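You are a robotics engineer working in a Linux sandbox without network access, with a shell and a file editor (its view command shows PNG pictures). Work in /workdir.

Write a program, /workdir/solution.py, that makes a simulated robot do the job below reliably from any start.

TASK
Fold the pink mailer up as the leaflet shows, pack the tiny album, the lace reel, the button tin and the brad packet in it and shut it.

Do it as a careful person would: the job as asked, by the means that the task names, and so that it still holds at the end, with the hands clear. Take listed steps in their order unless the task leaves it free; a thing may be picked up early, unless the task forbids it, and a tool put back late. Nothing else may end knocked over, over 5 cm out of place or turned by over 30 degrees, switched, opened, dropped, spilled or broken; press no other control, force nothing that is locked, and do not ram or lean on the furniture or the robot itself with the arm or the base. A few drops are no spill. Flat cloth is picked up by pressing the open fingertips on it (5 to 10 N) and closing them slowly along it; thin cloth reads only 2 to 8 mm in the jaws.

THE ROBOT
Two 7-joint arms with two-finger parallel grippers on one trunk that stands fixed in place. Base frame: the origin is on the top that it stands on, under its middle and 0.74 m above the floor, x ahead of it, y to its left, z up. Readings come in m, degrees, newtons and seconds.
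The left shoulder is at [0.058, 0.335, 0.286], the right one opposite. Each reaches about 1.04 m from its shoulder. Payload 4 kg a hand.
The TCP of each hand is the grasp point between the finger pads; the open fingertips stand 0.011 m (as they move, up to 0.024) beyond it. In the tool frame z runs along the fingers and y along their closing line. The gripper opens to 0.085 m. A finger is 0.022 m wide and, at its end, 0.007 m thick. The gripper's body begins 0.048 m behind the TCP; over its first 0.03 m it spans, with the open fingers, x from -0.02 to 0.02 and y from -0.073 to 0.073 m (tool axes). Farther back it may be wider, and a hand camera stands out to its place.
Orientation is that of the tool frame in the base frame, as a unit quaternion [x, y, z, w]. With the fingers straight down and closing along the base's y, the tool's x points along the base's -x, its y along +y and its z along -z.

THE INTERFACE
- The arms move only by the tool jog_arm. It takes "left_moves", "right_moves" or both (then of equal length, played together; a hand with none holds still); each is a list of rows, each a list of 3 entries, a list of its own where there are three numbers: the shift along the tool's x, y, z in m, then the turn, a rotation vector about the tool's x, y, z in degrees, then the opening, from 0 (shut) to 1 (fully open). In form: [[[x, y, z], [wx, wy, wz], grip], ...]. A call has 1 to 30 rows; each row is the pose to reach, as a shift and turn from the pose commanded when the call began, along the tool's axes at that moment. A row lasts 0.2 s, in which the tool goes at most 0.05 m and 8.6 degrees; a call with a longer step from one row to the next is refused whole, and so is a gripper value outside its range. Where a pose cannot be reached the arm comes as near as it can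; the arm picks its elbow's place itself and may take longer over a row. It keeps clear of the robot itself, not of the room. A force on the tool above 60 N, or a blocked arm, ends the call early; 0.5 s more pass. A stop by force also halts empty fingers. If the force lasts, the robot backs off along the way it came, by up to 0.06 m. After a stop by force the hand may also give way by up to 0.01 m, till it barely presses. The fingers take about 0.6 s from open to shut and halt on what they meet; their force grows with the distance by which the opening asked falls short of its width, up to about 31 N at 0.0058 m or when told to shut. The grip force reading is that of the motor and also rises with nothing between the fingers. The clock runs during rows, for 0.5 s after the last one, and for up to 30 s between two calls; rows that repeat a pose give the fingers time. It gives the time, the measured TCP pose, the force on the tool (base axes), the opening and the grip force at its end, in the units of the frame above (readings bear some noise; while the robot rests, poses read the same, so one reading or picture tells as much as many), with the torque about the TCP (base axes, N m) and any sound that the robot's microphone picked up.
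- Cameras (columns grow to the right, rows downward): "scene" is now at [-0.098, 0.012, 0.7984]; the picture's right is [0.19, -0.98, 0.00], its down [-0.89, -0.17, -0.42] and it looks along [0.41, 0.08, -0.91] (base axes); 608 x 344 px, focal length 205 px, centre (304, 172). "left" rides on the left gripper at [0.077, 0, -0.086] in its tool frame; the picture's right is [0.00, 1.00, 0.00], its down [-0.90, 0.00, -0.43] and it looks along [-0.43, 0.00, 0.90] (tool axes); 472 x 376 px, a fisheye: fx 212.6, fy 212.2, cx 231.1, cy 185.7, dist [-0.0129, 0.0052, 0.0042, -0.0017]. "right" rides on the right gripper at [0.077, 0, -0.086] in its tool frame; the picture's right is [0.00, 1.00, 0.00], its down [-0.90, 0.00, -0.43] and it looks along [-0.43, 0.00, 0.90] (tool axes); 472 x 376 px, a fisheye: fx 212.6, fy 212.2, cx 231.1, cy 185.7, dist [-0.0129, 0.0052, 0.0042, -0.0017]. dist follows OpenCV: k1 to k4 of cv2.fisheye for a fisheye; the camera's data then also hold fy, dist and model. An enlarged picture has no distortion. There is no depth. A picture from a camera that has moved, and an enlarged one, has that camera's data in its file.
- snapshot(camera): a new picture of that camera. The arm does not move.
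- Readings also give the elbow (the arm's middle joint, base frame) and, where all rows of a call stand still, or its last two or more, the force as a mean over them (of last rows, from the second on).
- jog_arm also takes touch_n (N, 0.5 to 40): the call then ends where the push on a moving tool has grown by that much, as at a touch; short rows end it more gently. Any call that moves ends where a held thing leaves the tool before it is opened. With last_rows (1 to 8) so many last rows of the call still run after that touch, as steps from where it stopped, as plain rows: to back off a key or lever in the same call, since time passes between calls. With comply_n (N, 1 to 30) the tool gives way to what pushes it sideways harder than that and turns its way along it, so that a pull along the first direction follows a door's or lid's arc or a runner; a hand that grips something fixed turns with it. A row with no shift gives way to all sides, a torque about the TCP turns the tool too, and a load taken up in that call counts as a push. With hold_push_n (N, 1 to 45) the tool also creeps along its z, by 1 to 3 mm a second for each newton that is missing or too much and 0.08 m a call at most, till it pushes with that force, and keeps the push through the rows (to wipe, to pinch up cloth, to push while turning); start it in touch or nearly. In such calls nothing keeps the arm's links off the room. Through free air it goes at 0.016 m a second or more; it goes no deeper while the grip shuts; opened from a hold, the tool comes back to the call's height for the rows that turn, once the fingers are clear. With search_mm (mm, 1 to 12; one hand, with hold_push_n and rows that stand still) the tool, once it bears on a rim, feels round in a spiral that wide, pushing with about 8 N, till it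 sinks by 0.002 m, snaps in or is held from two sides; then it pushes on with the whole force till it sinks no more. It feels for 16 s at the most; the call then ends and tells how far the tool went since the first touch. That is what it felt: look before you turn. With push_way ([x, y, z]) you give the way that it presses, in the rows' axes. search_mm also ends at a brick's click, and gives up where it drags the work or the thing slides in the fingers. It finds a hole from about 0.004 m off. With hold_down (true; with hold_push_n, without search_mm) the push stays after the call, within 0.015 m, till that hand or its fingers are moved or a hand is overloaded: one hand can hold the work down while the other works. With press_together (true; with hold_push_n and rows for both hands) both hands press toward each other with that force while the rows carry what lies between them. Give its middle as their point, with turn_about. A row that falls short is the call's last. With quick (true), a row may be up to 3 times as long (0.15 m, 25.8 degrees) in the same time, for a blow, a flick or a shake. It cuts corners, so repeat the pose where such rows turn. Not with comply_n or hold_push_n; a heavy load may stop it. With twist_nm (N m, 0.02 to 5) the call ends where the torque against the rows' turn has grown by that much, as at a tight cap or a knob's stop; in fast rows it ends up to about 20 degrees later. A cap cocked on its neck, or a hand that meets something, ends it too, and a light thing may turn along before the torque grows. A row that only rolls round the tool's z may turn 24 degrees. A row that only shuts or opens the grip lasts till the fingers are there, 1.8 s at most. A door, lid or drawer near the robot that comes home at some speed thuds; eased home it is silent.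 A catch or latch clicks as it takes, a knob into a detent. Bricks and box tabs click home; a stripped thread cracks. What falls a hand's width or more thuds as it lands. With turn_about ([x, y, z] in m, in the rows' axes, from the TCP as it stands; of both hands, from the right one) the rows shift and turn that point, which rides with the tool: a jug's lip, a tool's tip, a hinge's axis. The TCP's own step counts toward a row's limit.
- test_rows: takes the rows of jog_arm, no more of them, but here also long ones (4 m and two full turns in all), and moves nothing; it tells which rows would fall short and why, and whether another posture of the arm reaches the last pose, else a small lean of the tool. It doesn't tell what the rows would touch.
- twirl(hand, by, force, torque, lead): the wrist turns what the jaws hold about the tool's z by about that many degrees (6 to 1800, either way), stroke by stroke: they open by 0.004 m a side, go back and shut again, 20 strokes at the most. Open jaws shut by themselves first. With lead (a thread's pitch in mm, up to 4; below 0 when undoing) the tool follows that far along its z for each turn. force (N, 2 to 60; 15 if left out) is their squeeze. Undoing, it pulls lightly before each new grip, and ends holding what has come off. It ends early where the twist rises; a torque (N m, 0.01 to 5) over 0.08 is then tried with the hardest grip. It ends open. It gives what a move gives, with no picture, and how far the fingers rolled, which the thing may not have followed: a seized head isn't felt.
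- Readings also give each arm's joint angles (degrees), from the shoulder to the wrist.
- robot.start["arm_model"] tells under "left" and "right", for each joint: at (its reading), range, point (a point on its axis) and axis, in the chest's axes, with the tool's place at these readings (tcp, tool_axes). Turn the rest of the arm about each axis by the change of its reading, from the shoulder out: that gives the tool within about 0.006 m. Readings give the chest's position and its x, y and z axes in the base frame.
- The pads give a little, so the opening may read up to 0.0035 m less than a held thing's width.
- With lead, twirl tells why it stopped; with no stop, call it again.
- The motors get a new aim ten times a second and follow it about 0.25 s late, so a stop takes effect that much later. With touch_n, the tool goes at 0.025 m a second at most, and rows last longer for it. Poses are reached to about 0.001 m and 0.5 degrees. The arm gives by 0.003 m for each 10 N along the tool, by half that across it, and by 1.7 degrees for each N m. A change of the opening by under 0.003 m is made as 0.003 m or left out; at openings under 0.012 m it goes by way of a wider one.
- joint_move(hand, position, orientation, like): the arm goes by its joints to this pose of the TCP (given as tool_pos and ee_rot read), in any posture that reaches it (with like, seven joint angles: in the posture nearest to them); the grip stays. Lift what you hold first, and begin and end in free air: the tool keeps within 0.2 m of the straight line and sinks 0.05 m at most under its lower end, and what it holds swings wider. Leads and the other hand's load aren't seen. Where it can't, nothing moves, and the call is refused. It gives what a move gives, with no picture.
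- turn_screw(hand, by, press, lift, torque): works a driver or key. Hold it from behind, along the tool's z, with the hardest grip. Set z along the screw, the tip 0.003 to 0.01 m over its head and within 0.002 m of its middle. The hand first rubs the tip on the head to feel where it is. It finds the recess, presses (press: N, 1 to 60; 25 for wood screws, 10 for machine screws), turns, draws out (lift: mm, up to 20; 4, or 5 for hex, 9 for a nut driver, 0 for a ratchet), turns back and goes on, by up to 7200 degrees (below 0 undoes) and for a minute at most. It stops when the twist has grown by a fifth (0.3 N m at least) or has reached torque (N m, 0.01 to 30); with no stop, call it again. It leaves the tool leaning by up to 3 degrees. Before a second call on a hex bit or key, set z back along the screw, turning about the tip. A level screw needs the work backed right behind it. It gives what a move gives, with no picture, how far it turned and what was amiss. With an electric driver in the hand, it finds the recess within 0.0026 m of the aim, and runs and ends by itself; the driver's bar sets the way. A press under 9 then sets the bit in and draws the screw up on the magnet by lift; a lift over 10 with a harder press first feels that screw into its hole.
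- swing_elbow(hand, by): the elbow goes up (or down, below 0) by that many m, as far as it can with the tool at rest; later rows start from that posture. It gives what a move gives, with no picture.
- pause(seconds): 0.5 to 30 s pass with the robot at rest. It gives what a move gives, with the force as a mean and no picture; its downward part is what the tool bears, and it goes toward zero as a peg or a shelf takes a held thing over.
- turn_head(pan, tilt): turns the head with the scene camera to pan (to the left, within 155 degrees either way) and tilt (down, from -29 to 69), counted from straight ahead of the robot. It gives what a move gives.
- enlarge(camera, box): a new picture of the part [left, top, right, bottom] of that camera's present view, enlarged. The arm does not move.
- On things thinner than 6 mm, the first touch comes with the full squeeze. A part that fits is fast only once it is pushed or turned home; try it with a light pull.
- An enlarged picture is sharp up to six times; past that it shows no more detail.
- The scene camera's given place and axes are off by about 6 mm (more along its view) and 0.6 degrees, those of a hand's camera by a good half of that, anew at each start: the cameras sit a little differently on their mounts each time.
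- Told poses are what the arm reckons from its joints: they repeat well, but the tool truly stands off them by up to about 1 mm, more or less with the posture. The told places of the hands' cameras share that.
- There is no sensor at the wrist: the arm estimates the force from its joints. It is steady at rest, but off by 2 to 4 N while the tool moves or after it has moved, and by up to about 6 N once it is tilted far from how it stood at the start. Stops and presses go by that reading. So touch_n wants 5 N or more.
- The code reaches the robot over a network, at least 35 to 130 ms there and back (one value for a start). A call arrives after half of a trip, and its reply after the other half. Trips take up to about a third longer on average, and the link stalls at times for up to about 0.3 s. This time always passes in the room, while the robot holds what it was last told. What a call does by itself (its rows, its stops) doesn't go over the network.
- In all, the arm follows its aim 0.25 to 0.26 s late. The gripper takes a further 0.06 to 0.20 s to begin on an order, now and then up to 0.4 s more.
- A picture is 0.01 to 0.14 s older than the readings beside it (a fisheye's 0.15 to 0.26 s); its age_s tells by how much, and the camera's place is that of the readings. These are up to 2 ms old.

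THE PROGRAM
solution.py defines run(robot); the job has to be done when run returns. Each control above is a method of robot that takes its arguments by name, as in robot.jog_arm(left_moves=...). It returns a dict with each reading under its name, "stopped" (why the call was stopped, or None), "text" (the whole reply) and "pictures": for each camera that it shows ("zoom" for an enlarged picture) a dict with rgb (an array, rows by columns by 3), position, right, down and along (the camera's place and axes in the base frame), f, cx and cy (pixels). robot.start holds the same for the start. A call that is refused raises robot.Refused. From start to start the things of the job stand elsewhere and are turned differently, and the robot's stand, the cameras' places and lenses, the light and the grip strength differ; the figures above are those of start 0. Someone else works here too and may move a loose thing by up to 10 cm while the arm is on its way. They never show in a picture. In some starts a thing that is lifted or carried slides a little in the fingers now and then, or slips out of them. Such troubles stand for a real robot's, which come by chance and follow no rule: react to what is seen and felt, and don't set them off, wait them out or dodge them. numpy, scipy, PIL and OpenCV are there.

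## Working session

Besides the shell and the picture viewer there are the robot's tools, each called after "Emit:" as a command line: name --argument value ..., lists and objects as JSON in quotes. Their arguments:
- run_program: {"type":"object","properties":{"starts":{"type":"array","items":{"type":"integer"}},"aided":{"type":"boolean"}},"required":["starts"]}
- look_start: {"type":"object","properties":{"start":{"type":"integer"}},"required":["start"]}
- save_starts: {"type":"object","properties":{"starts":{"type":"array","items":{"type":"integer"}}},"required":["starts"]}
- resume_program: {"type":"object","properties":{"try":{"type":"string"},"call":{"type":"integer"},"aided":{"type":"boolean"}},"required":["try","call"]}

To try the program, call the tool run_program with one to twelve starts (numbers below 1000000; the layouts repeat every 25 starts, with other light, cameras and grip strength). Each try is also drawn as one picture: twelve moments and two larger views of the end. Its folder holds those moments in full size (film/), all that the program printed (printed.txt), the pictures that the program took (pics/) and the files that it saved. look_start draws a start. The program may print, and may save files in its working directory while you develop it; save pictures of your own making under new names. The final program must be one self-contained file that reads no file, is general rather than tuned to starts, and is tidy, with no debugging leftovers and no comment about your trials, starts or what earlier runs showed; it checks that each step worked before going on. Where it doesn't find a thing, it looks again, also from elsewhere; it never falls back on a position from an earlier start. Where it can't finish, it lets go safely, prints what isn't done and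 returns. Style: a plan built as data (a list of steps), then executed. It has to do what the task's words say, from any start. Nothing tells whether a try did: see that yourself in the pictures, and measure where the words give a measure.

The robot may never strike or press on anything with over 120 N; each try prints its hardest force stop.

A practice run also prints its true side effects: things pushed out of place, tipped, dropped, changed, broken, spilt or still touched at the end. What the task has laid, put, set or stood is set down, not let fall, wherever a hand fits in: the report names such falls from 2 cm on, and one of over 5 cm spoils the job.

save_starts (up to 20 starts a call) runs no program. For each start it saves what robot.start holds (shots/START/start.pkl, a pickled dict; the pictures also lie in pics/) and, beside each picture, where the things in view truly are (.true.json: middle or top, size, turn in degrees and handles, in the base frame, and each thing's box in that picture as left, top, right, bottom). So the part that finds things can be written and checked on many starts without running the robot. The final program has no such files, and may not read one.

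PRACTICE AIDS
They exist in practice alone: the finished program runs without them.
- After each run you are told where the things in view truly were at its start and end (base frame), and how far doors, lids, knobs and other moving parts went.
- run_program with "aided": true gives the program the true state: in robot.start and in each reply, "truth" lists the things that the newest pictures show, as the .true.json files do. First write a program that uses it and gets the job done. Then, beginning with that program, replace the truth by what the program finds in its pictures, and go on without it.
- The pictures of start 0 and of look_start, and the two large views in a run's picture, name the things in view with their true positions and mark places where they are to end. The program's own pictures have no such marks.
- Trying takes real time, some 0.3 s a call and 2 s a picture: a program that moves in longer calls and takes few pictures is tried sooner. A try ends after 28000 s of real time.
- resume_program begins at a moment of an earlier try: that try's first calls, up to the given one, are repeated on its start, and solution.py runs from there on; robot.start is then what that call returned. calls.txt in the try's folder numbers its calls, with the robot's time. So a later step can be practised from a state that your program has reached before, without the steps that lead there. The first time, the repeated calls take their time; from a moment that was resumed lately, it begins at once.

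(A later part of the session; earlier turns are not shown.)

Emit:
run_program --starts '[104,215,218,210,222,217]' --aided true

```text
start 104: the program ran to its end; ended at 29 s after 45 calls; force stops 0; side effects: none; picture: runs/093_start104/film.png
truly, at the start (base frame, m): pink mailer middle [0.289, -0.185, 0.002], turned 80.0 degrees; tiny album middle [0.342, 0.11, 0.014], turned 168.0 degrees; pink mailer inside top [0.285, -0.185, 0.003], turned 80.0 degrees; lace reel middle [0.26, 0.131, 0.014], turned 165.0 degrees; button tin middle [0.367, 0.206, 0.014], turned 157.0 degrees; brad packet middle [0.288, 0.227, 0.013], turned 161.0 degrees; wooden goods platter middle [0.316, 0.168, 0.005], turned 165.0 degrees; pink mailer right front ear middle [0.408, -0.069, 0.002], turned to -0.0 degrees (shut 90.0, open 0.0); pink mailer front wall middle [0.386, -0.202, 0.002], turned to 0.0 degrees (shut 90.0, open 0.0); pink mailer right outer wall middle [0.312, -0.046, 0.002], turned to 0.0 degrees (shut 90.0, open 0.0); pink mailer right wall top middle [0.318, -0.011, 0.002], turned to 0.0 degrees (shut 90.0, open 0.0); pink mailer right inner wall middle [0.324, 0.024, 0.002], turned to 0.0 degrees (shut 90.0, open 0.0); pink mailer left front ear middle [0.363, -0.335, 0.002], turned to -0.0 degrees (shut 90.0, open 0.0); pink mailer right back ear middle [0.215, -0.036, 0.002], turned to 0.0 degrees (shut 90.0, open 0.0); pink mailer back wall middle [0.191, -0.169, 0.002], turned to -0.0 degrees (shut 90.0, open 0.0); pink mailer left outer wall middle [0.265, -0.324, 0.002], turned to 0.0 degrees (shut 90.0, open 0.0)
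truly, at the end (base frame, m): pink mailer middle [0.289, -0.185, 0.002], turned 80.0 degrees; tiny album middle [0.342, 0.11, 0.014], turned 168.0 degrees; pink mailer inside top [0.285, -0.185, 0.003], turned 80.0 degrees; lace reel middle [0.26, 0.131, 0.014], turned 165.0 degrees; button tin middle [0.367, 0.206, 0.014], turned 157.0 degrees; brad packet middle [0.288, 0.227, 0.013], turned 161.0 degrees; pink mailer left front ear middle [0.363, -0.335, 0.002], turned to -0.0 degrees (shut 90.0, open 0.0); pink mailer left inner wall middle [0.253, -0.394, 0.002], turned to 0.0 degrees (shut 90.0, open 0.0); pink mailer left wall top middle [0.259, -0.36, 0.002], turned to 0.0 degrees (shut 90.0, open 0.0); pink mailer left outer wall middle [0.265, -0.324, 0.002], turned to 0.0 degrees (shut 90.0, open 0.0); pink mailer front wall middle [0.386, -0.202, 0.002], turned to 0.0 degrees (shut 90.0, open 0.0)
truly, parts that move: pink mailer right front ear turns from 90 (shut) to 0 (open) degrees: -0 at the start, -0 to -0 on the way, -0 at the end; pink mailer front wall turns from 90 (shut) to 0 (open) degrees: 0 at the start, 0 to 0 on the way, 0 at the end; pink mailer right outer wall turns from 90 (shut) to 0 (open) degrees: 0 at the start, 0 to 0 on the way, 0 at the end; pink mailer right wall top turns from 90 (shut) to 0 (open) degrees: 0 at the start, 0 to 0 on the way, 0 at the end; pink mailer right inner wall turns from 90 (shut) to 0 (open) degrees: 0 at the start, 0 to 0 on the way, 0 at the end; pink mailer left front ear turns from 90 (shut) to 0 (open) degrees: -0 at the start, -0 to -0 on the way, -0 at the end; pink mailer right back ear turns from 90 (shut) to 0 (open) degrees: 0 at the start, 0 to 0 on the way, 0 at the end; pink mailer back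 wall turns from 90 (shut) to 0 (open) degrees: -0 at the start, -0 to -0 on the way, -0 at the end
Stopped: the flat mailer is not to be seen lying clear.
Not done: hook the front wall up; fold the front wall; lift the back wall; fold the back wall; fold the left back ear in; fold the left front ear in; fold the right back ear in; fold the right front ear in; hook the left inner wall up; roll the left side in; hook the right inner wall up; roll the right side in; pack the tiny album; pack the lace reel; pack the button tin; pack the brad packet; bend the tuck; fold the left wing in; fold the right wing in; shut the lid

start 215: the program ran to its end; ended at 884 s after 370 calls; force stops 0; side effects: none; picture: runs/093_start215/film.png
truly, at the start (base frame, m): pink mailer middle [0.322, -0.129, 0.002], turned 98.0 degrees; tiny album middle [0.349, 0.257, 0.014], turned 23.0 degrees; pink mailer inside top [0.319, -0.129, 0.003], turned 98.0 degrees; lace reel middle [0.429, 0.287, 0.014], turned 20.0 degrees; button tin middle [0.384, 0.163, 0.014], turned 12.0 degrees; brad packet middle [0.461, 0.192, 0.013], turned 16.0 degrees; pink mailer front wall middle [0.42, -0.115, 0.002], turned to 0.0 degrees (shut 90.0, open 0.0); pink mailer right front ear middle [0.401, 0.019, 0.002], turned to -0.0 degrees (shut 90.0, open 0.0); wooden goods platter middle [0.404, 0.224, 0.005], turned 20.0 degrees; pink mailer right outer wall middle [0.303, 0.011, 0.002], turned to 0.0 degrees (shut 90.0, open 0.0); pink mailer left front ear middle [0.438, -0.249, 0.002], turned to -0.0 degrees (shut 90.0, open 0.0); pink mailer right wall top middle [0.298, 0.047, 0.002], turned to 0.0 degrees (shut 90.0, open 0.0); pink mailer right inner wall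 middle [0.293, 0.082, 0.002], turned to 0.0 degrees (shut 90.0, open 0.0); pink mailer left outer wall middle [0.342, -0.268, 0.002], turned to 0.0 degrees (shut 90.0, open 0.0); pink mailer back wall middle [0.224, -0.142, 0.002], turned to -0.0 degrees (shut 90.0, open 0.0); pink mailer right back ear middle [0.207, -0.008, 0.002], turned to 0.0 degrees (shut 90.0, open 0.0)
truly, at the end (base frame, m): pink mailer middle [0.47, -0.3, 0.002], turned -111.0 degrees; tiny album middle [0.484, -0.335, 0.013], turned -21.0 degrees; pink mailer inside top [0.473, -0.301, 0.003], turned -111.0 degrees; lace reel middle [0.459, -0.257, 0.013], turned -60.0 degrees; button tin middle [0.434, -0.325, 0.013], turned -84.0 degrees; pink mailer right wall top middle [0.432, -0.398, 0.066], turned to 91.8 degrees (shut 90.0, open 0.0); pink mailer right lid wing middle [0.435, -0.389, 0.04], turned to 93.5 degrees (shut 90.0, open 0.0); pink mailer lid middle [0.47, -0.3, 0.064], turned to 90.9 degrees (shut 90.0, open 0.0); pink mailer right outer wall middle [0.431, -0.401, 0.034], turned to 89.6 degrees (shut 90.0, open 0.0); pink mailer right inner wall middle [0.433, -0.395, 0.034], turned to 87.6 degrees (shut 90.0, open 0.0); pink mailer right back ear middle [0.466, -0.411, 0.032], turned to 89.6 degrees (shut 90.0, open 0.0); pink mailer right front ear middle [0.398, -0.385, 0.033], turned to 89.6 degrees (shut 90.0, open 0.0); pink mailer back wall middle [0.531, -0.324, 0.034], turned to 91.2 degrees (shut 90.0, open 0.0); pink mailer front wall middle [0.407, -0.276, 0.034], turned to 89.2 degrees (shut 90.0, open 0.0); pink mailer tuck flap middle [0.41, -0.277, 0.033], turned to 88.8 degrees (shut 90.0, open 0.0); pink mailer left wall top middle [0.507, -0.202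, 0.067], turned to 87.9 degrees (shut 90.0, open 0.0)
truly, parts that move: pink mailer front wall turns from 90 (shut) to 0 (open) degrees: 0 at the start, 0 to 160.1 on the way, 89.2 at the end; pink mailer right front ear turns from 90 (shut) to 0 (open) degrees: -0 at the start, -74.7 to 153.9 on the way, 89.6 at the end; pink mailer right outer wall turns from 90 (shut) to 0 (open) degrees: 0 at the start, -0.1 to 90.4 on the way, 89.6 at the end; pink mailer left front ear turns from 90 (shut) to 0 (open) degrees: -0 at the start, -74.7 to 151.8 on the way, 89.6 at the end; pink mailer right wall top turns from 90 (shut) to 0 (open) degrees: 0 at the start, -0.4 to 94.9 on the way, 91.8 at the end; pink mailer right inner wall turns from 90 (shut) to 0 (open) degrees: 0 at the start, 0 to 126.8 on the way, 87.6 at the end; pink mailer left outer wall turns from 90 (shut) to 0 (open) degrees: 0 at the start, -0.1 to 90.4 on the way, 89.6 at the end; pink mailer back wall turns from 90 (shut) to 0 (open) degrees: -0 at the start, -0 to 148 on the way, 91.2 at the end
calibrated: error [ 0.  -0.5 -0.1] mount [-3.4 -6.9  4.4 -0.5 -0.4 -0.4]
#36 t=105 hfwu L26 w2 -> 52 moved [-1, 0, 0] fw=54
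#49 t=141 ffw R41 w2 -> 94 moved [0, -2, 0] fw=93 lfe=-41 rfe=-41
#64 t=170 DRAG r73 to [430, -160, 270] miss 2
#64 t=207 lbw L71 w0 -> 44 moved [1, 1, 0] bw=41 lfe=-41 rfe=-41
#85 t=252 fbw L49 w0 -> 90 moved [-2, -1, 1] lbe=-13 rfe=-41 rbe=-13
#97 t=295 flbei L48 w0 -> 88 moved [0, 0, 0] bw=82 lbe=86 rfe=-41 rbe=-13
#114 t=313 flfei L43 w0 -> 87 moved [-1, 1, 0] fw=88 bw=82 lfe=87 lbe=86 rfe=-40 rbe=-13
#119 t=352 frbei R28 w0 -> 86 moved [2, -2, 0] fw=88 bw=83 lfe=87 lbe=86 rbe=85
#133 t=373 DRAG r51 to [470, -320, -80] miss 2
#133 t=402 frfei R43 w0 -> 86 moved [2, -3, 0] fw=87 bw=82 lfe=87 lbe=86 rfe=87 rbe=85
#156 t=442 hliwu L109 w0 -> 20 moved [1, -1, 0] fw=87 bw=82 liw=24 rfe=87 rbe=85
   heard 184 click, click
#171 t=484 rlsi L38 w0 -> 90 moved [2, 0, 0] fw=88 bw=88 rfe=87 rbe=85
#188 t=525 hriwu R66 w0 -> 23 moved [3, -9, -1] fw=88 bw=88 riw=21
   heard 215 click, click
#204 t=566 rrsi R23 w0 -> 86 moved [4, -2, 1] riw=87
   good 222 tiny album scene not seen
   good 224 tiny album scene not seen
   good 225 tiny album scene not seen
   good 226 tiny album scene not seen
   good 227 tiny album scene not seen
#220 t=634 pack the tiny album True [-1.  -2.1] 0
#253 t=667 pack the lace reel True [-0.   1.1] 51
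#274 t=698 pack the button tin True [-0.3  1.5] 28
#294 t=728 pack the brad packet True [-0.4  0.5] 1
#313 t=763 bt L49 w0 -> 67 moved [1, 0, 0] lw=-7 rwt=93 riw=87
#324 t=794 flwi L71 w0 -> 92 moved [-1, -1, 1] lwt=88 lw=93 rwt=93 riw=87
#333 t=819 DRAG r56 to [470, -300, -110] miss 2
#333 t=851 frwi R23 w0 -> 93 moved [0, -3, -1] lwt=88 lw=93 rwt=92 rw=94
#357 t=878 sl R39 w1 -> 92 moved [0, 0, 0] lwt=88 lw=93
The mailer is folded, packed and shut.

start 218: the program ran to its end; ended at 333 s after 135 calls; force stops 2, the hardest at 60 N; side effects: none; picture: runs/093_start218/film.png
truly, at the start (base frame, m): pink mailer middle [0.254, -0.181, 0.002], turned -27.0 degrees; tiny album middle [0.576, -0.092, 0.014], turned 21.0 degrees; pink mailer inside top [0.256, -0.177, 0.003], turned -27.0 degrees; lace reel middle [0.657, -0.065, 0.014], turned 18.0 degrees; button tin middle [0.607, -0.187, 0.014], turned 10.0 degrees; brad packet middle [0.685, -0.161, 0.013], turned 14.0 degrees; pink mailer right inner wall middle [0.443, -0.278, 0.002], turned to 0.0 degrees (shut 90.0, open 0.0); pink mailer right wall top middle [0.412, -0.262, 0.002], turned to 0.0 degrees (shut 90.0, open 0.0); pink mailer right outer wall middle [0.38, -0.246, 0.002], turned to 0.0 degrees (shut 90.0, open 0.0); pink mailer right front ear middle [0.33, -0.33, 0.002], turned to -0.0 degrees (shut 90.0, open 0.0); pink mailer right back ear middle [0.419, -0.156, 0.002], turned to 0.0 degrees (shut 90.0, open 0.0); mailer leaflet middle [0.388, 0.271, 0.133], turned -14.0 degrees; pink mailer tuck flap middle [0.387, 0.077, 0.002], turned to -0.0 degrees (shut 90.0, open 0.0); pink mailer right lid wing middle [0.453, -0.061, 0.002], turned to 0.0 degrees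 (shut 90.0, open 0.0); wooden goods platter middle [0.63, -0.127, 0.005], turned 18.0 degrees; pink mailer lid middle [0.344, -0.006, 0.002], turned to 0.0 degrees (shut 90.0, open 0.0)
truly, at the end (base frame, m): pink mailer middle [0.457, -0.274, 0.002], turned -65.0 degrees; tiny album middle [0.576, -0.092, 0.014], turned 21.0 degrees; pink mailer inside top [0.461, -0.273, 0.003], turned -65.0 degrees; lace reel middle [0.657, -0.065, 0.014], turned 18.0 degrees; button tin middle [0.607, -0.187, 0.014], turned 10.0 degrees; brad packet middle [0.685, -0.161, 0.013], turned 14.0 degrees; pink mailer tuck flap middle [0.552, -0.231, 0.222], turned to -0.1 degrees (shut 90.0, open 0.0); pink mailer right lid wing middle [0.588, -0.348, 0.131], turned to 1.1 degrees (shut 90.0, open 0.0); mailer leaflet middle [0.389, 0.286, 0.133], turned -11.0 degrees; pink mailer lid middle [0.537, -0.238, 0.13], turned to -1.1 degrees (shut 90.0, open 0.0); pink mailer right front ear middle [0.431, -0.426, 0.033], turned to -43.0 degrees (shut 90.0, open 0.0); pink mailer front wall middle [0.397, -0.302, 0.034], turned to 90.0 degrees (shut 90.0, open 0.0); pink mailer right back ear middle [0.588, -0.36, 0.03], turned to -24.7 degrees (shut 90.0, open 0.0); pink mailer right outer wall middle [0.516, -0.402, 0.002], turned to 0.0 degrees (shut 90.0, open 0.0); pink mailer right wall top middle [0.531, -0.435, 0.002], turned to -0.0 degrees (shut 90.0, open 0.0); pink mailer right inner wall middle [0.545, -0.467, 0.002], turned to -0.0 degrees (shut 90.0, open 0.0)
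truly, parts that move: pink mailer right inner wall turns from 90 (shut) to 0 (open) degrees: 0 at the start, 0 to 0 on the way, -0 at the end; pink mailer right wall top turns from 90 (shut) to 0 (open) degrees: 0 at the start, 0 to 0 on the way, -0 at the end; pink mailer right outer wall turns from 90 (shut) to 0 (open) degrees: 0 at the start, 0 to 0.4 on the way, 0 at the end; pink mailer right front ear turns from 90 (shut) to 0 (open) degrees: -0 at the start, -78.3 to -0 on the way, -43 at the end; pink mailer right back ear turns from 90 (shut) to 0 (open) degrees: 0 at the start, -46.5 to 0.1 on the way, -24.7 at the end; pink mailer tuck flap turns from 90 (shut) to 0 (open) degrees: -0 at the start, -0.1 to -0 on the way, -0.1 at the end; pink mailer right lid wing turns from 90 (shut) to 0 (open) degrees: 0 at the start, 0 to 1.3 on the way, 1.1 at the end; pink mailer lid turns from 90 (shut) to 0 (open) degrees: 0 at the start, -1.1 to 3.1 on the way, -1.1 at the end
calibrated: error [-0.1 -1.1 -0.2] mount [-4.2 -2.   2.5  0.2  0.4 -0.1]
#36 t=102 hfwu R11 w6 -> 51 moved [2, 0, 0] fw=52
#49 t=138 ffw R56 w4 -> 94 moved [1, -1, 0] fw=94 lfe=-43
#63 t=168 DRAG l31 to [339, -302, -130] miss 1
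#63 t=192 lbw R54 w1 -> 42 moved [2, -3, 0] bw=40 lfe=-43 rfe=-43
#83 t=236 fbw R21 w1 -> 94 moved [-1, 0, -1] lfe=-43 lbe=-25 rbe=-25
#95 t=264 DRAG l4 to [460, -182, -80] miss 1
   stopped 113 joint_move stopped (left hand): the arm was blocked (hand on something outside); the commanded pose is now the measured one
#95 t=281 flbei L48 w0 -> -26 moved [0, 0, 0] bw=87 rfe=-43 rbe=-25
fold the left back ear in: the left hand did not get there
   stopped 114 joint_move stopped (left hand): the force on the tool passed its limit at 60 N (the readings are from after the stop); the commanded pose is now the measured one
#113 t=283 flbei L48 w0 -> -26 moved [0, 0, 0] bw=87 rfe=-43 rbe=-25
fold the left back ear in: the left hand did not get there
   stopped 122 joint_move stopped (left hand): the force on the tool passed its limit at 60 N (the readings are from after the stop); the commanded pose is now the measured one
   track 132 took 10 pictures
   track 132 error [ -0.5  -2.2 179.9] lbe -31/-2 rbe 0/-25
#114 t=312 flbei L48 w0 -> -31 moved [-4, -95, 195] bw=81 lfe=-43 rbe=-25
Stopped: could not fold the left back ear in.
Not done: fold the left back ear in; fold the left front ear in; fold the right back ear in; fold the right front ear in; hook the left inner wall up; roll the left side in; hook the right inner wall up; roll the right side in; pack the tiny album; pack the lace reel; pack the button tin; pack the brad packet; bend the tuck; fold the left wing in; fold the right wing in; shut the lid

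start 210: the program ran to its end; ended at 613 s after 304 calls; force stops 0; side effects: none; picture: runs/093_start210/film.png
truly, at the start (base frame, m): pink mailer middle [0.2, -0.165, 0.002], turned -176.0 degrees; tiny album middle [0.226, 0.107, 0.014], turned 51.0 degrees; pink mailer inside top [0.2, -0.169, 0.003], turned -176.0 degrees; lace reel middle [0.283, 0.171, 0.014], turned 48.0 degrees; button tin middle [0.3, 0.041, 0.014], turned 40.0 degrees; brad packet middle [0.355, 0.102, 0.013], turned 44.0 degrees; pink mailer left inner wall middle [0.412, -0.15, 0.002], turned to 0.0 degrees (shut 90.0, open 0.0); pink mailer left wall top middle [0.376, -0.153, 0.002], turned to 0.0 degrees (shut 90.0, open 0.0); pink mailer left outer wall middle [0.341, -0.155, 0.002], turned to -0.0 degrees (shut 90.0, open 0.0); pink mailer left back ear middle [0.341, -0.253, 0.002], turned to 0.0 degrees (shut 90.0, open 0.0); pink mailer left front ear middle [0.328, -0.058, 0.002], turned to -0.0 degrees (shut 90.0, open 0.0); wooden goods platter middle [0.29, 0.104, 0.005], turned 48.0 degrees; pink mailer left lid wing middle [0.334, -0.354, 0.002], turned to 0.0 degrees (shut 90.0, open 0.0); pink mailer back wall middle [0.207, -0.264, 0.002], turned to -0.0 degrees (shut 90.0, open 0.0); pink mailer front wall middle [0.193, -0.066, 0.002], turned to 0.0 degrees (shut 90.0, open 0.0); pink mailer lid middle [0.213, -0.361, 0.002], turned to 0.0 degrees (shut 90.0, open 0.0)
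truly, at the end (base frame, m): pink mailer middle [0.23, -0.466, 0.002], turned -80.0 degrees; tiny album middle [0.226, 0.107, 0.014], turned 51.0 degrees; pink mailer inside top [0.233, -0.465, 0.003], turned -80.0 degrees; lace reel middle [0.283, 0.171, 0.014], turned 48.0 degrees; button tin middle [0.3, 0.041, 0.014], turned 40.0 degrees; brad packet middle [0.355, 0.102, 0.013], turned 44.0 degrees; pink mailer tuck flap middle [0.301, -0.454, 0.225], turned to 0.0 degrees (shut 90.0, open 0.0); pink mailer lid middle [0.299, -0.454, 0.131], turned to 0.1 degrees (shut 90.0, open 0.0); pink mailer right lid wing middle [0.319, -0.574, 0.133], turned to 0.1 degrees (shut 90.0, open 0.0); pink mailer left lid wing middle [0.278, -0.335, 0.133], turned to 1.0 degrees (shut 90.0, open 0.0); pink mailer back wall middle [0.296, -0.455, 0.034], turned to 88.4 degrees (shut 90.0, open 0.0); pink mailer left wall top middle [0.212, -0.362, 0.067], turned to 90.5 degrees (shut 90.0, open 0.0); pink mailer right back ear middle [0.284, -0.565, 0.034], turned to 85.3 degrees (shut 90.0, open 0.0); pink mailer left back ear middle [0.249, -0.356, 0.034], turned to 89.6 degrees (shut 90.0, open 0.0); pink mailer left inner wall middle [0.213, -0.366, 0.034], turned to 88.8 degrees (shut 90.0, open 0.0); pink mailer left outer wall middle [0.211, -0.359, 0.034], turned to 89.6 degrees (shut 90.0, open 0.0)
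truly, parts that move: pink mailer left inner wall turns from 90 (shut) to 0 (open) degrees: 0 at the start, 0 to 122.9 on the way, 88.8 at the end; pink mailer left wall top turns from 90 (shut) to 0 (open) degrees: 0 at the start, -0.1 to 91.6 on the way, 90.5 at the end; pink mailer left outer wall turns from 90 (shut) to 0 (open) degrees: -0 at the start, -0.1 to 90.4 on the way, 89.6 at the end; pink mailer left back ear turns from 90 (shut) to 0 (open) degrees: 0 at the start, -27.8 to 148.6 on the way, 89.6 at the end; pink mailer left front ear turns from 90 (shut) to 0 (open) degrees: -0 at the start, -78.1 to 153.5 on the way, 89.6 at the end; pink mailer left lid wing turns from 90 (shut) to 0 (open) degrees: 0 at the start, 0 to 1.3 on the way, 1 at the end; pink mailer back wall turns from 90 (shut) to 0 (open) degrees: -0 at the start, -0.2 to 147.9 on the way, 88.4 at the end; pink mailer front wall turns from 90 (shut) to 0 (open) degrees: 0 at the start, 0 to 161.2 on the way, 89.8 at the end
calibrated: error [-2.   0.4 -0.2] mount [-2.  -2.2 -8.8  0.5  0.1  0.2]
#36 t=98 hfwu L26 w0 -> 52 moved [0, -1, 0] fw=53
#49 t=125 ffw L10 w6 -> 92 moved [0, 0, 0] fw=94 lfe=-43
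#57 t=146 DRAG l28 to [349, -361, -90] miss 2
#57 t=176 lbw L50 w0 -> 43 moved [2, 0, 0] bw=41 lfe=-43 rfe=-43
#79 t=220 fbw L94 w0 -> 90 moved [-3, -1, 1] lbe=-13 rfe=-43 rbe=-13
#91 t=262 flbei L40 w0 -> 84 moved [-1, 0, 0] bw=83 lbe=84 rfe=-43 rbe=-13
#108 t=284 flfei L31 w0 -> 86 moved [0, 0, 0] fw=88 bw=83 lfe=88 rfe=-43 rbe=-13
#114 t=323 frbei R25 w0 -> 86 moved [2, -3, 0] fw=88 bw=83 lfe=88 lbe=84 rbe=86
#128 t=343 DRAG r31 to [368, -421, 280] miss 2
#128 t=370 frfei R32 w0 -> 89 moved [3, -5, 0] fw=88 bw=82 lfe=88 lbe=84
#151 t=405 hliwu L78 w0 -> 20 moved [0, 0, 0] fw=88 bw=82 liw=22 rbe=85
#166 t=421 DRAG r37 to [368, -401, -100] miss 3
   heard 193 click, click
#166 t=467 rlsi L39 w0 -> 91 moved [4, -2, -1] bw=88 rbe=85
#197 t=506 hriwu R93 w0 -> 20 moved [3, -4, 0] bw=88
#214 t=534 DRAG r39 to [228, -461, 280] miss 2
   track 234 took 4 pictures
   track 252 took 16 pictures
   track: none 252
#214 t=568 rrsi R12 w0 -> 0 moved [-1, -2, 0] bw=88
roll the right side in: the hold on the mailer did not take
   track 272 took 10 pictures
   track 272 error [13.6  1.9 -0.9] 
#257 t=588 rrsi R13 w0 -> 0 moved [1, 0, 359] bw=88 rbe=85
roll the right side in: the hold on the mailer did not take
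   track 296 took 16 pictures
   track: none 296
#276 t=608 rrsi R12 w0 -> 0 moved [0, -3, 0] 
roll the right side in: the hold on the mailer did not take
Stopped: could not roll the right side in.
Not done: roll the right side in; pack the tiny album; pack the lace reel; pack the button tin; pack the brad packet; bend the tuck; fold the left wing in; fold the right wing in; shut the lid

start 222: the program ran to its end; ended at 133 s after 67 calls; force stops 1, the hardest at 60 N; side effects: none; picture: runs/093_start222/film.png
truly, at the start (base frame, m): pink mailer middle [0.245, -0.171, 0.002], turned 112.0 degrees; tiny album middle [0.3, 0.164, 0.014], turned 160.0 degrees; pink mailer inside top [0.241, -0.172, 0.003], turned 112.0 degrees; lace reel middle [0.222, 0.197, 0.014], turned 157.0 degrees; button tin middle [0.339, 0.256, 0.014], turned 149.0 degrees; brad packet middle [0.263, 0.288, 0.013], turned 153.0 degrees; pink mailer front wall middle [0.336, -0.134, 0.002], turned to 0.0 degrees (shut 90.0, open 0.0); pink mailer right front ear middle [0.285, -0.009, 0.002], turned to -0.0 degrees (shut 90.0, open 0.0); pink mailer left front ear middle [0.385, -0.26, 0.002], turned to -0.0 degrees (shut 90.0, open 0.0); wooden goods platter middle [0.282, 0.226, 0.005], turned 157.0 degrees; pink mailer right outer wall middle [0.192, -0.04, 0.002], turned to 0.0 degrees (shut 90.0, open 0.0); pink mailer right wall top middle [0.179, -0.007, 0.002], turned to 0.0 degrees (shut 90.0, open 0.0); pink mailer left outer wall middle [0.297, -0.302, 0.002], turned to 0.0 degrees (shut 90.0, open 0.0); pink mailer right inner wall middle [0.166, 0.026, 0.002], turned to 0.0 degrees (shut 90.0, open 0.0); pink mailer left wall top middle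 [0.31, -0.335, 0.002], turned to 0.0 degrees (shut 90.0, open 0.0); pink mailer left inner wall middle [0.323, -0.368, 0.002], turned to 0.0 degrees (shut 90.0, open 0.0)
truly, at the end (base frame, m): pink mailer middle [0.222, -0.179, 0.002], turned 109.0 degrees; tiny album middle [0.3, 0.164, 0.014], turned 160.0 degrees; pink mailer inside top [0.219, -0.181, 0.003], turned 109.0 degrees; lace reel middle [0.222, 0.197, 0.014], turned 157.0 degrees; button tin middle [0.339, 0.256, 0.014], turned 149.0 degrees; brad packet middle [0.263, 0.288, 0.013], turned 153.0 degrees; pink mailer left inner wall middle [0.292, -0.38, 0.002], turned to 0.0 degrees (shut 90.0, open 0.0); pink mailer left front ear middle [0.359, -0.275, 0.002], turned to 0.0 degrees (shut 90.0, open 0.0); pink mailer left wall top middle [0.281, -0.346, 0.002], turned to 0.0 degrees (shut 90.0, open 0.0); pink mailer left outer wall middle [0.269, -0.313, 0.002], turned to 0.0 degrees (shut 90.0, open 0.0)
truly, parts that move: pink mailer front wall turns from 90 (shut) to 0 (open) degrees: 0 at the start, 0 to 1.2 on the way, 1.1 at the end; pink mailer right front ear turns from 90 (shut) to 0 (open) degrees: -0 at the start, -0 to -0 on the way, -0 at the end; pink mailer left front ear turns from 90 (shut) to 0 (open) degrees: -0 at the start, -0 to -0 on the way, 0 at the end; pink mailer right outer wall turns from 90 (shut) to 0 (open) degrees: 0 at the start, 0 to 0 on the way, 0 at the end; pink mailer right wall top turns from 90 (shut) to 0 (open) degrees: 0 at the start, 0 to 0 on the way, 0 at the end; pink mailer left outer wall turns from 90 (shut) to 0 (open) degrees: 0 at the start, 0 to 0 on the way, 0 at the end; pink mailer right inner wall turns from 90 (shut) to 0 (open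) degrees: 0 at the start, 0 to 0 on the way, 0 at the end; pink mailer left wall top turns from 90 (shut) to 0 (open) degrees: 0 at the start, 0 to 0 on the way, 0 at the end
calibrated: error [-0.2  1.2 -0.2] mount [ -2.1  -2.5 -10.    0.2  -0.1  -0.6]
   stopped 48 jog_arm stopped in row 5 (left hand): the force on the tool passed its limit at 60 N (the readings are from after the stop); the commanded pose is now the measured one
#36 t=89 hfwu R45 w4 -> 1 moved [-2, -3, -1] 
hook the front wall up: stopped in row 5 (left hand): the force on the tool passed its limit at 60 N (the readings are from after the stop); the commanded pose is now the measured one
#50 t=102 hfwu R43 w4 -> 2 moved [-10, -3, -1] 
#56 t=115 hfwu R36 w4 -> 2 moved [-10, -2, -1] 
Stopped: could not hook the front wall up.
Not done: hook the front wall up; fold the front wall; lift the back wall; fold the back wall; fold the left back ear in; fold the left front ear in; fold the right back ear in; fold the right front ear in; hook the left inner wall up; roll the left side in; hook the right inner wall up; roll the right side in; pack the tiny album; pack the lace reel; pack the button tin; pack the brad packet; bend the tuck; fold the left wing in; fold the right wing in; shut the lid

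start 217: the program ran to its end; ended at 942 s after 425 calls; force stops 0; side effects: none; picture: runs/093_start217/film.png
truly, at the start (base frame, m): pink mailer middle [0.257, -0.251, 0.002], turned 97.0 degrees; tiny album middle [0.097, 0.117, 0.014], turned 82.0 degrees; pink mailer inside top [0.253, -0.251, 0.003], turned 97.0 degrees; lace reel middle [0.114, 0.201, 0.014], turned 79.0 degrees; button tin middle [0.195, 0.098, 0.014], turned 71.0 degrees; brad packet middle [0.211, 0.179, 0.013], turned 75.0 degrees; pink mailer front wall middle [0.355, -0.239, 0.002], turned to 0.0 degrees (shut 90.0, open 0.0); pink mailer left front ear middle [0.371, -0.373, 0.002], turned to -0.0 degrees (shut 90.0, open 0.0); pink mailer left outer wall middle [0.275, -0.391, 0.002], turned to 0.0 degrees (shut 90.0, open 0.0); pink mailer right front ear middle [0.338, -0.105, 0.002], turned to -0.0 degrees (shut 90.0, open 0.0); pink mailer left wall top middle [0.279, -0.426, 0.002], turned to 0.0 degrees (shut 90.0, open 0.0); pink mailer left inner wall middle [0.284, -0.461, 0.002], turned to 0.0 degrees (shut 90.0, open 0.0); pink mailer right inner wall middle [0.231, -0.04, 0.002], turned to 0.0 degrees (shut 90.0, open 0.0); pink mailer right wall top middle [0.236, -0.075, 0.002], turned to 0.0 degrees (shut 90.0, open 0.0); wooden goods platter middle [0.154, 0.147, 0.005], turned 79.0 degrees; pink mailer right outer wall middle [0.24, -0.111, 0.002], turned to 0.0 degrees (shut 90.0, open 0.0)
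truly, at the end (base frame, m): pink mailer middle [0.369, 0.139, 0.002], turned -81.0 degrees; tiny album middle [0.403, 0.115, 0.013], turned -171.0 degrees; pink mailer inside top [0.373, 0.14, 0.003], turned -81.0 degrees; lace reel middle [0.337, 0.171, 0.013], turned 88.0 degrees; button tin middle [0.349, 0.1, 0.013], turned 95.0 degrees; brad packet middle [0.392, 0.186, 0.012], turned 99.0 degrees; pink mailer left wall top middle [0.353, 0.243, 0.067], turned to 89.6 degrees (shut 90.0, open 0.0); pink mailer left back ear middle [0.389, 0.249, 0.032], turned to 89.6 degrees (shut 90.0, open 0.0); pink mailer left outer wall middle [0.353, 0.247, 0.034], turned to 89.6 degrees (shut 90.0, open 0.0); pink mailer left lid wing middle [0.354, 0.234, 0.04], turned to 92.9 degrees (shut 90.0, open 0.0); pink mailer left inner wall middle [0.354, 0.24, 0.035], turned to 89.7 degrees (shut 90.0, open 0.0); pink mailer left front ear middle [0.317, 0.238, 0.033], turned to 89.6 degrees (shut 90.0, open 0.0); pink mailer lid middle [0.37, 0.139, 0.064], turned to 90.9 degrees (shut 90.0, open 0.0); pink mailer back wall middle [0.435, 0.15, 0.034], turned to 91.1 degrees (shut 90.0, open 0.0)
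truly, parts that move: pink mailer front wall turns from 90 (shut) to 0 (open) degrees: 0 at the start, 0 to 160.4 on the way, 89.2 at the end; pink mailer left front ear turns from 90 (shut) to 0 (open) degrees: -0 at the start, -75.5 to 150.3 on the way, 89.6 at the end; pink mailer left outer wall turns from 90 (shut) to 0 (open) degrees: 0 at the start, -0.1 to 90.4 on the way, 89.6 at the end; pink mailer right front ear turns from 90 (shut) to 0 (open) degrees: -0 at the start, -75.5 to 153.8 on the way, 89.6 at the end; pink mailer left wall top turns from 90 (shut) to 0 (open) degrees: 0 at the start, -0.1 to 91.9 on the way, 89.6 at the end; pink mailer left inner wall turns from 90 (shut) to 0 (open) degrees: 0 at the start, 0 to 121.3 on the way, 89.7 at the end; pink mailer right inner wall turns from 90 (shut) to 0 (open) degrees: 0 at the start, 0 to 127 on the way, 87 at the end; pink mailer right wall top turns from 90 (shut) to 0 (open) degrees: 0 at the start, -0.4 to 94.5 on the way, 92.3 at the end
calibrated: error [ 0.3 -0.3  0.1] mount [-3.5 -5.2 -6.2 -0.2  0.5 -0.1]
#36 t=95 hfwu R36 w4 -> 0 moved [-1, -4, -1] 
#50 t=108 hfwu R35 w4 -> 3 moved [-1, -2, 0] fw=3
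#56 t=121 hfwu R35 w4 -> 50 moved [-1, -1, -1] fw=54
#62 t=157 ffw R67 w3 -> 93 moved [0, 0, 0] fw=93 lfe=-41 rfe=-41
#76 t=180 DRAG r20 to [352, -200, 270] miss 1
#76 t=209 lbw L25 w0 -> 44 moved [1, 0, 0] bw=40 lfe=-41 rfe=-41
#96 t=254 fbw L44 w0 -> 90 moved [-2, -1, 1] lbe=-13 rfe=-41 rbe=-13
#108 t=295 flbei L25 w0 -> 80 moved [0, 0, 0] bw=82 lbe=86 rfe=-41 rbe=-13
#125 t=312 flfei L57 w0 -> 85 moved [0, 0, 0] fw=88 bw=82 lfe=86 lbe=86 rfe=-41 rbe=-13
#130 t=334 DRAG l58 to [371, 100, -90] miss 1
#130 t=375 frbei R38 w0 -> 88 moved [1, 0, 0] bw=83 lfe=85 lbe=86 rbe=85
#155 t=399 frfei R27 w0 -> 88 moved [0, 0, 0] bw=83 lfe=85 lbe=86 rfe=88 rbe=85
#160 t=425 hliwu L41 w0 -> 24 moved [0, 0, 0] bw=83 liw=23 rfe=88 rbe=85
#175 t=447 DRAG r96 to [372, -40, -90] miss 2
   heard 202 click, click
#175 t=510 rlsi L28 w0 -> 87 moved [4, 1, -1] bw=88 rfe=88 rbe=85
#206 t=543 hriwu R38 w0 -> 22 moved [0, -1, 0] bw=88 riw=24
#223 t=574 DRAG r23 to [371, 260, -90] miss 1
   heard 252 click, click
#223 t=629 rrsi R37 w0 -> 90 moved [3, 1, 1] riw=87
#258 t=667 pack the tiny album True [ 1.3 -0.6] 0
#281 t=699 pack the lace reel True [ 0.7 -1.9] -11
#304 t=726 pack the button tin True [ 0.7 -0.8] -4
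#324 t=744 DRAG r25 to [372, -120, -100] miss 2
#324 t=770 pack the brad packet True [ 0.8 -0.9] 0
#352 t=800 bt R62 w1 -> 65 moved [1, -1, 0] rw=-7
#363 t=830 flwi L25 w0 -> 96 moved [-1, 2, 0] lw=93 rwt=92 riw=87 rw=-7
#377 t=854 DRAG r69 to [371, 140, -80] miss 1
#377 t=889 frwi R32 w0 -> 91 moved [-2, -2, -2] lw=93 rwt=92 rw=94
#402 t=934 sl L35 w0 -> 92 moved [0, 1, 0] rwt=92 riw=87 rw=94
The mailer is folded, packed and shut.
```

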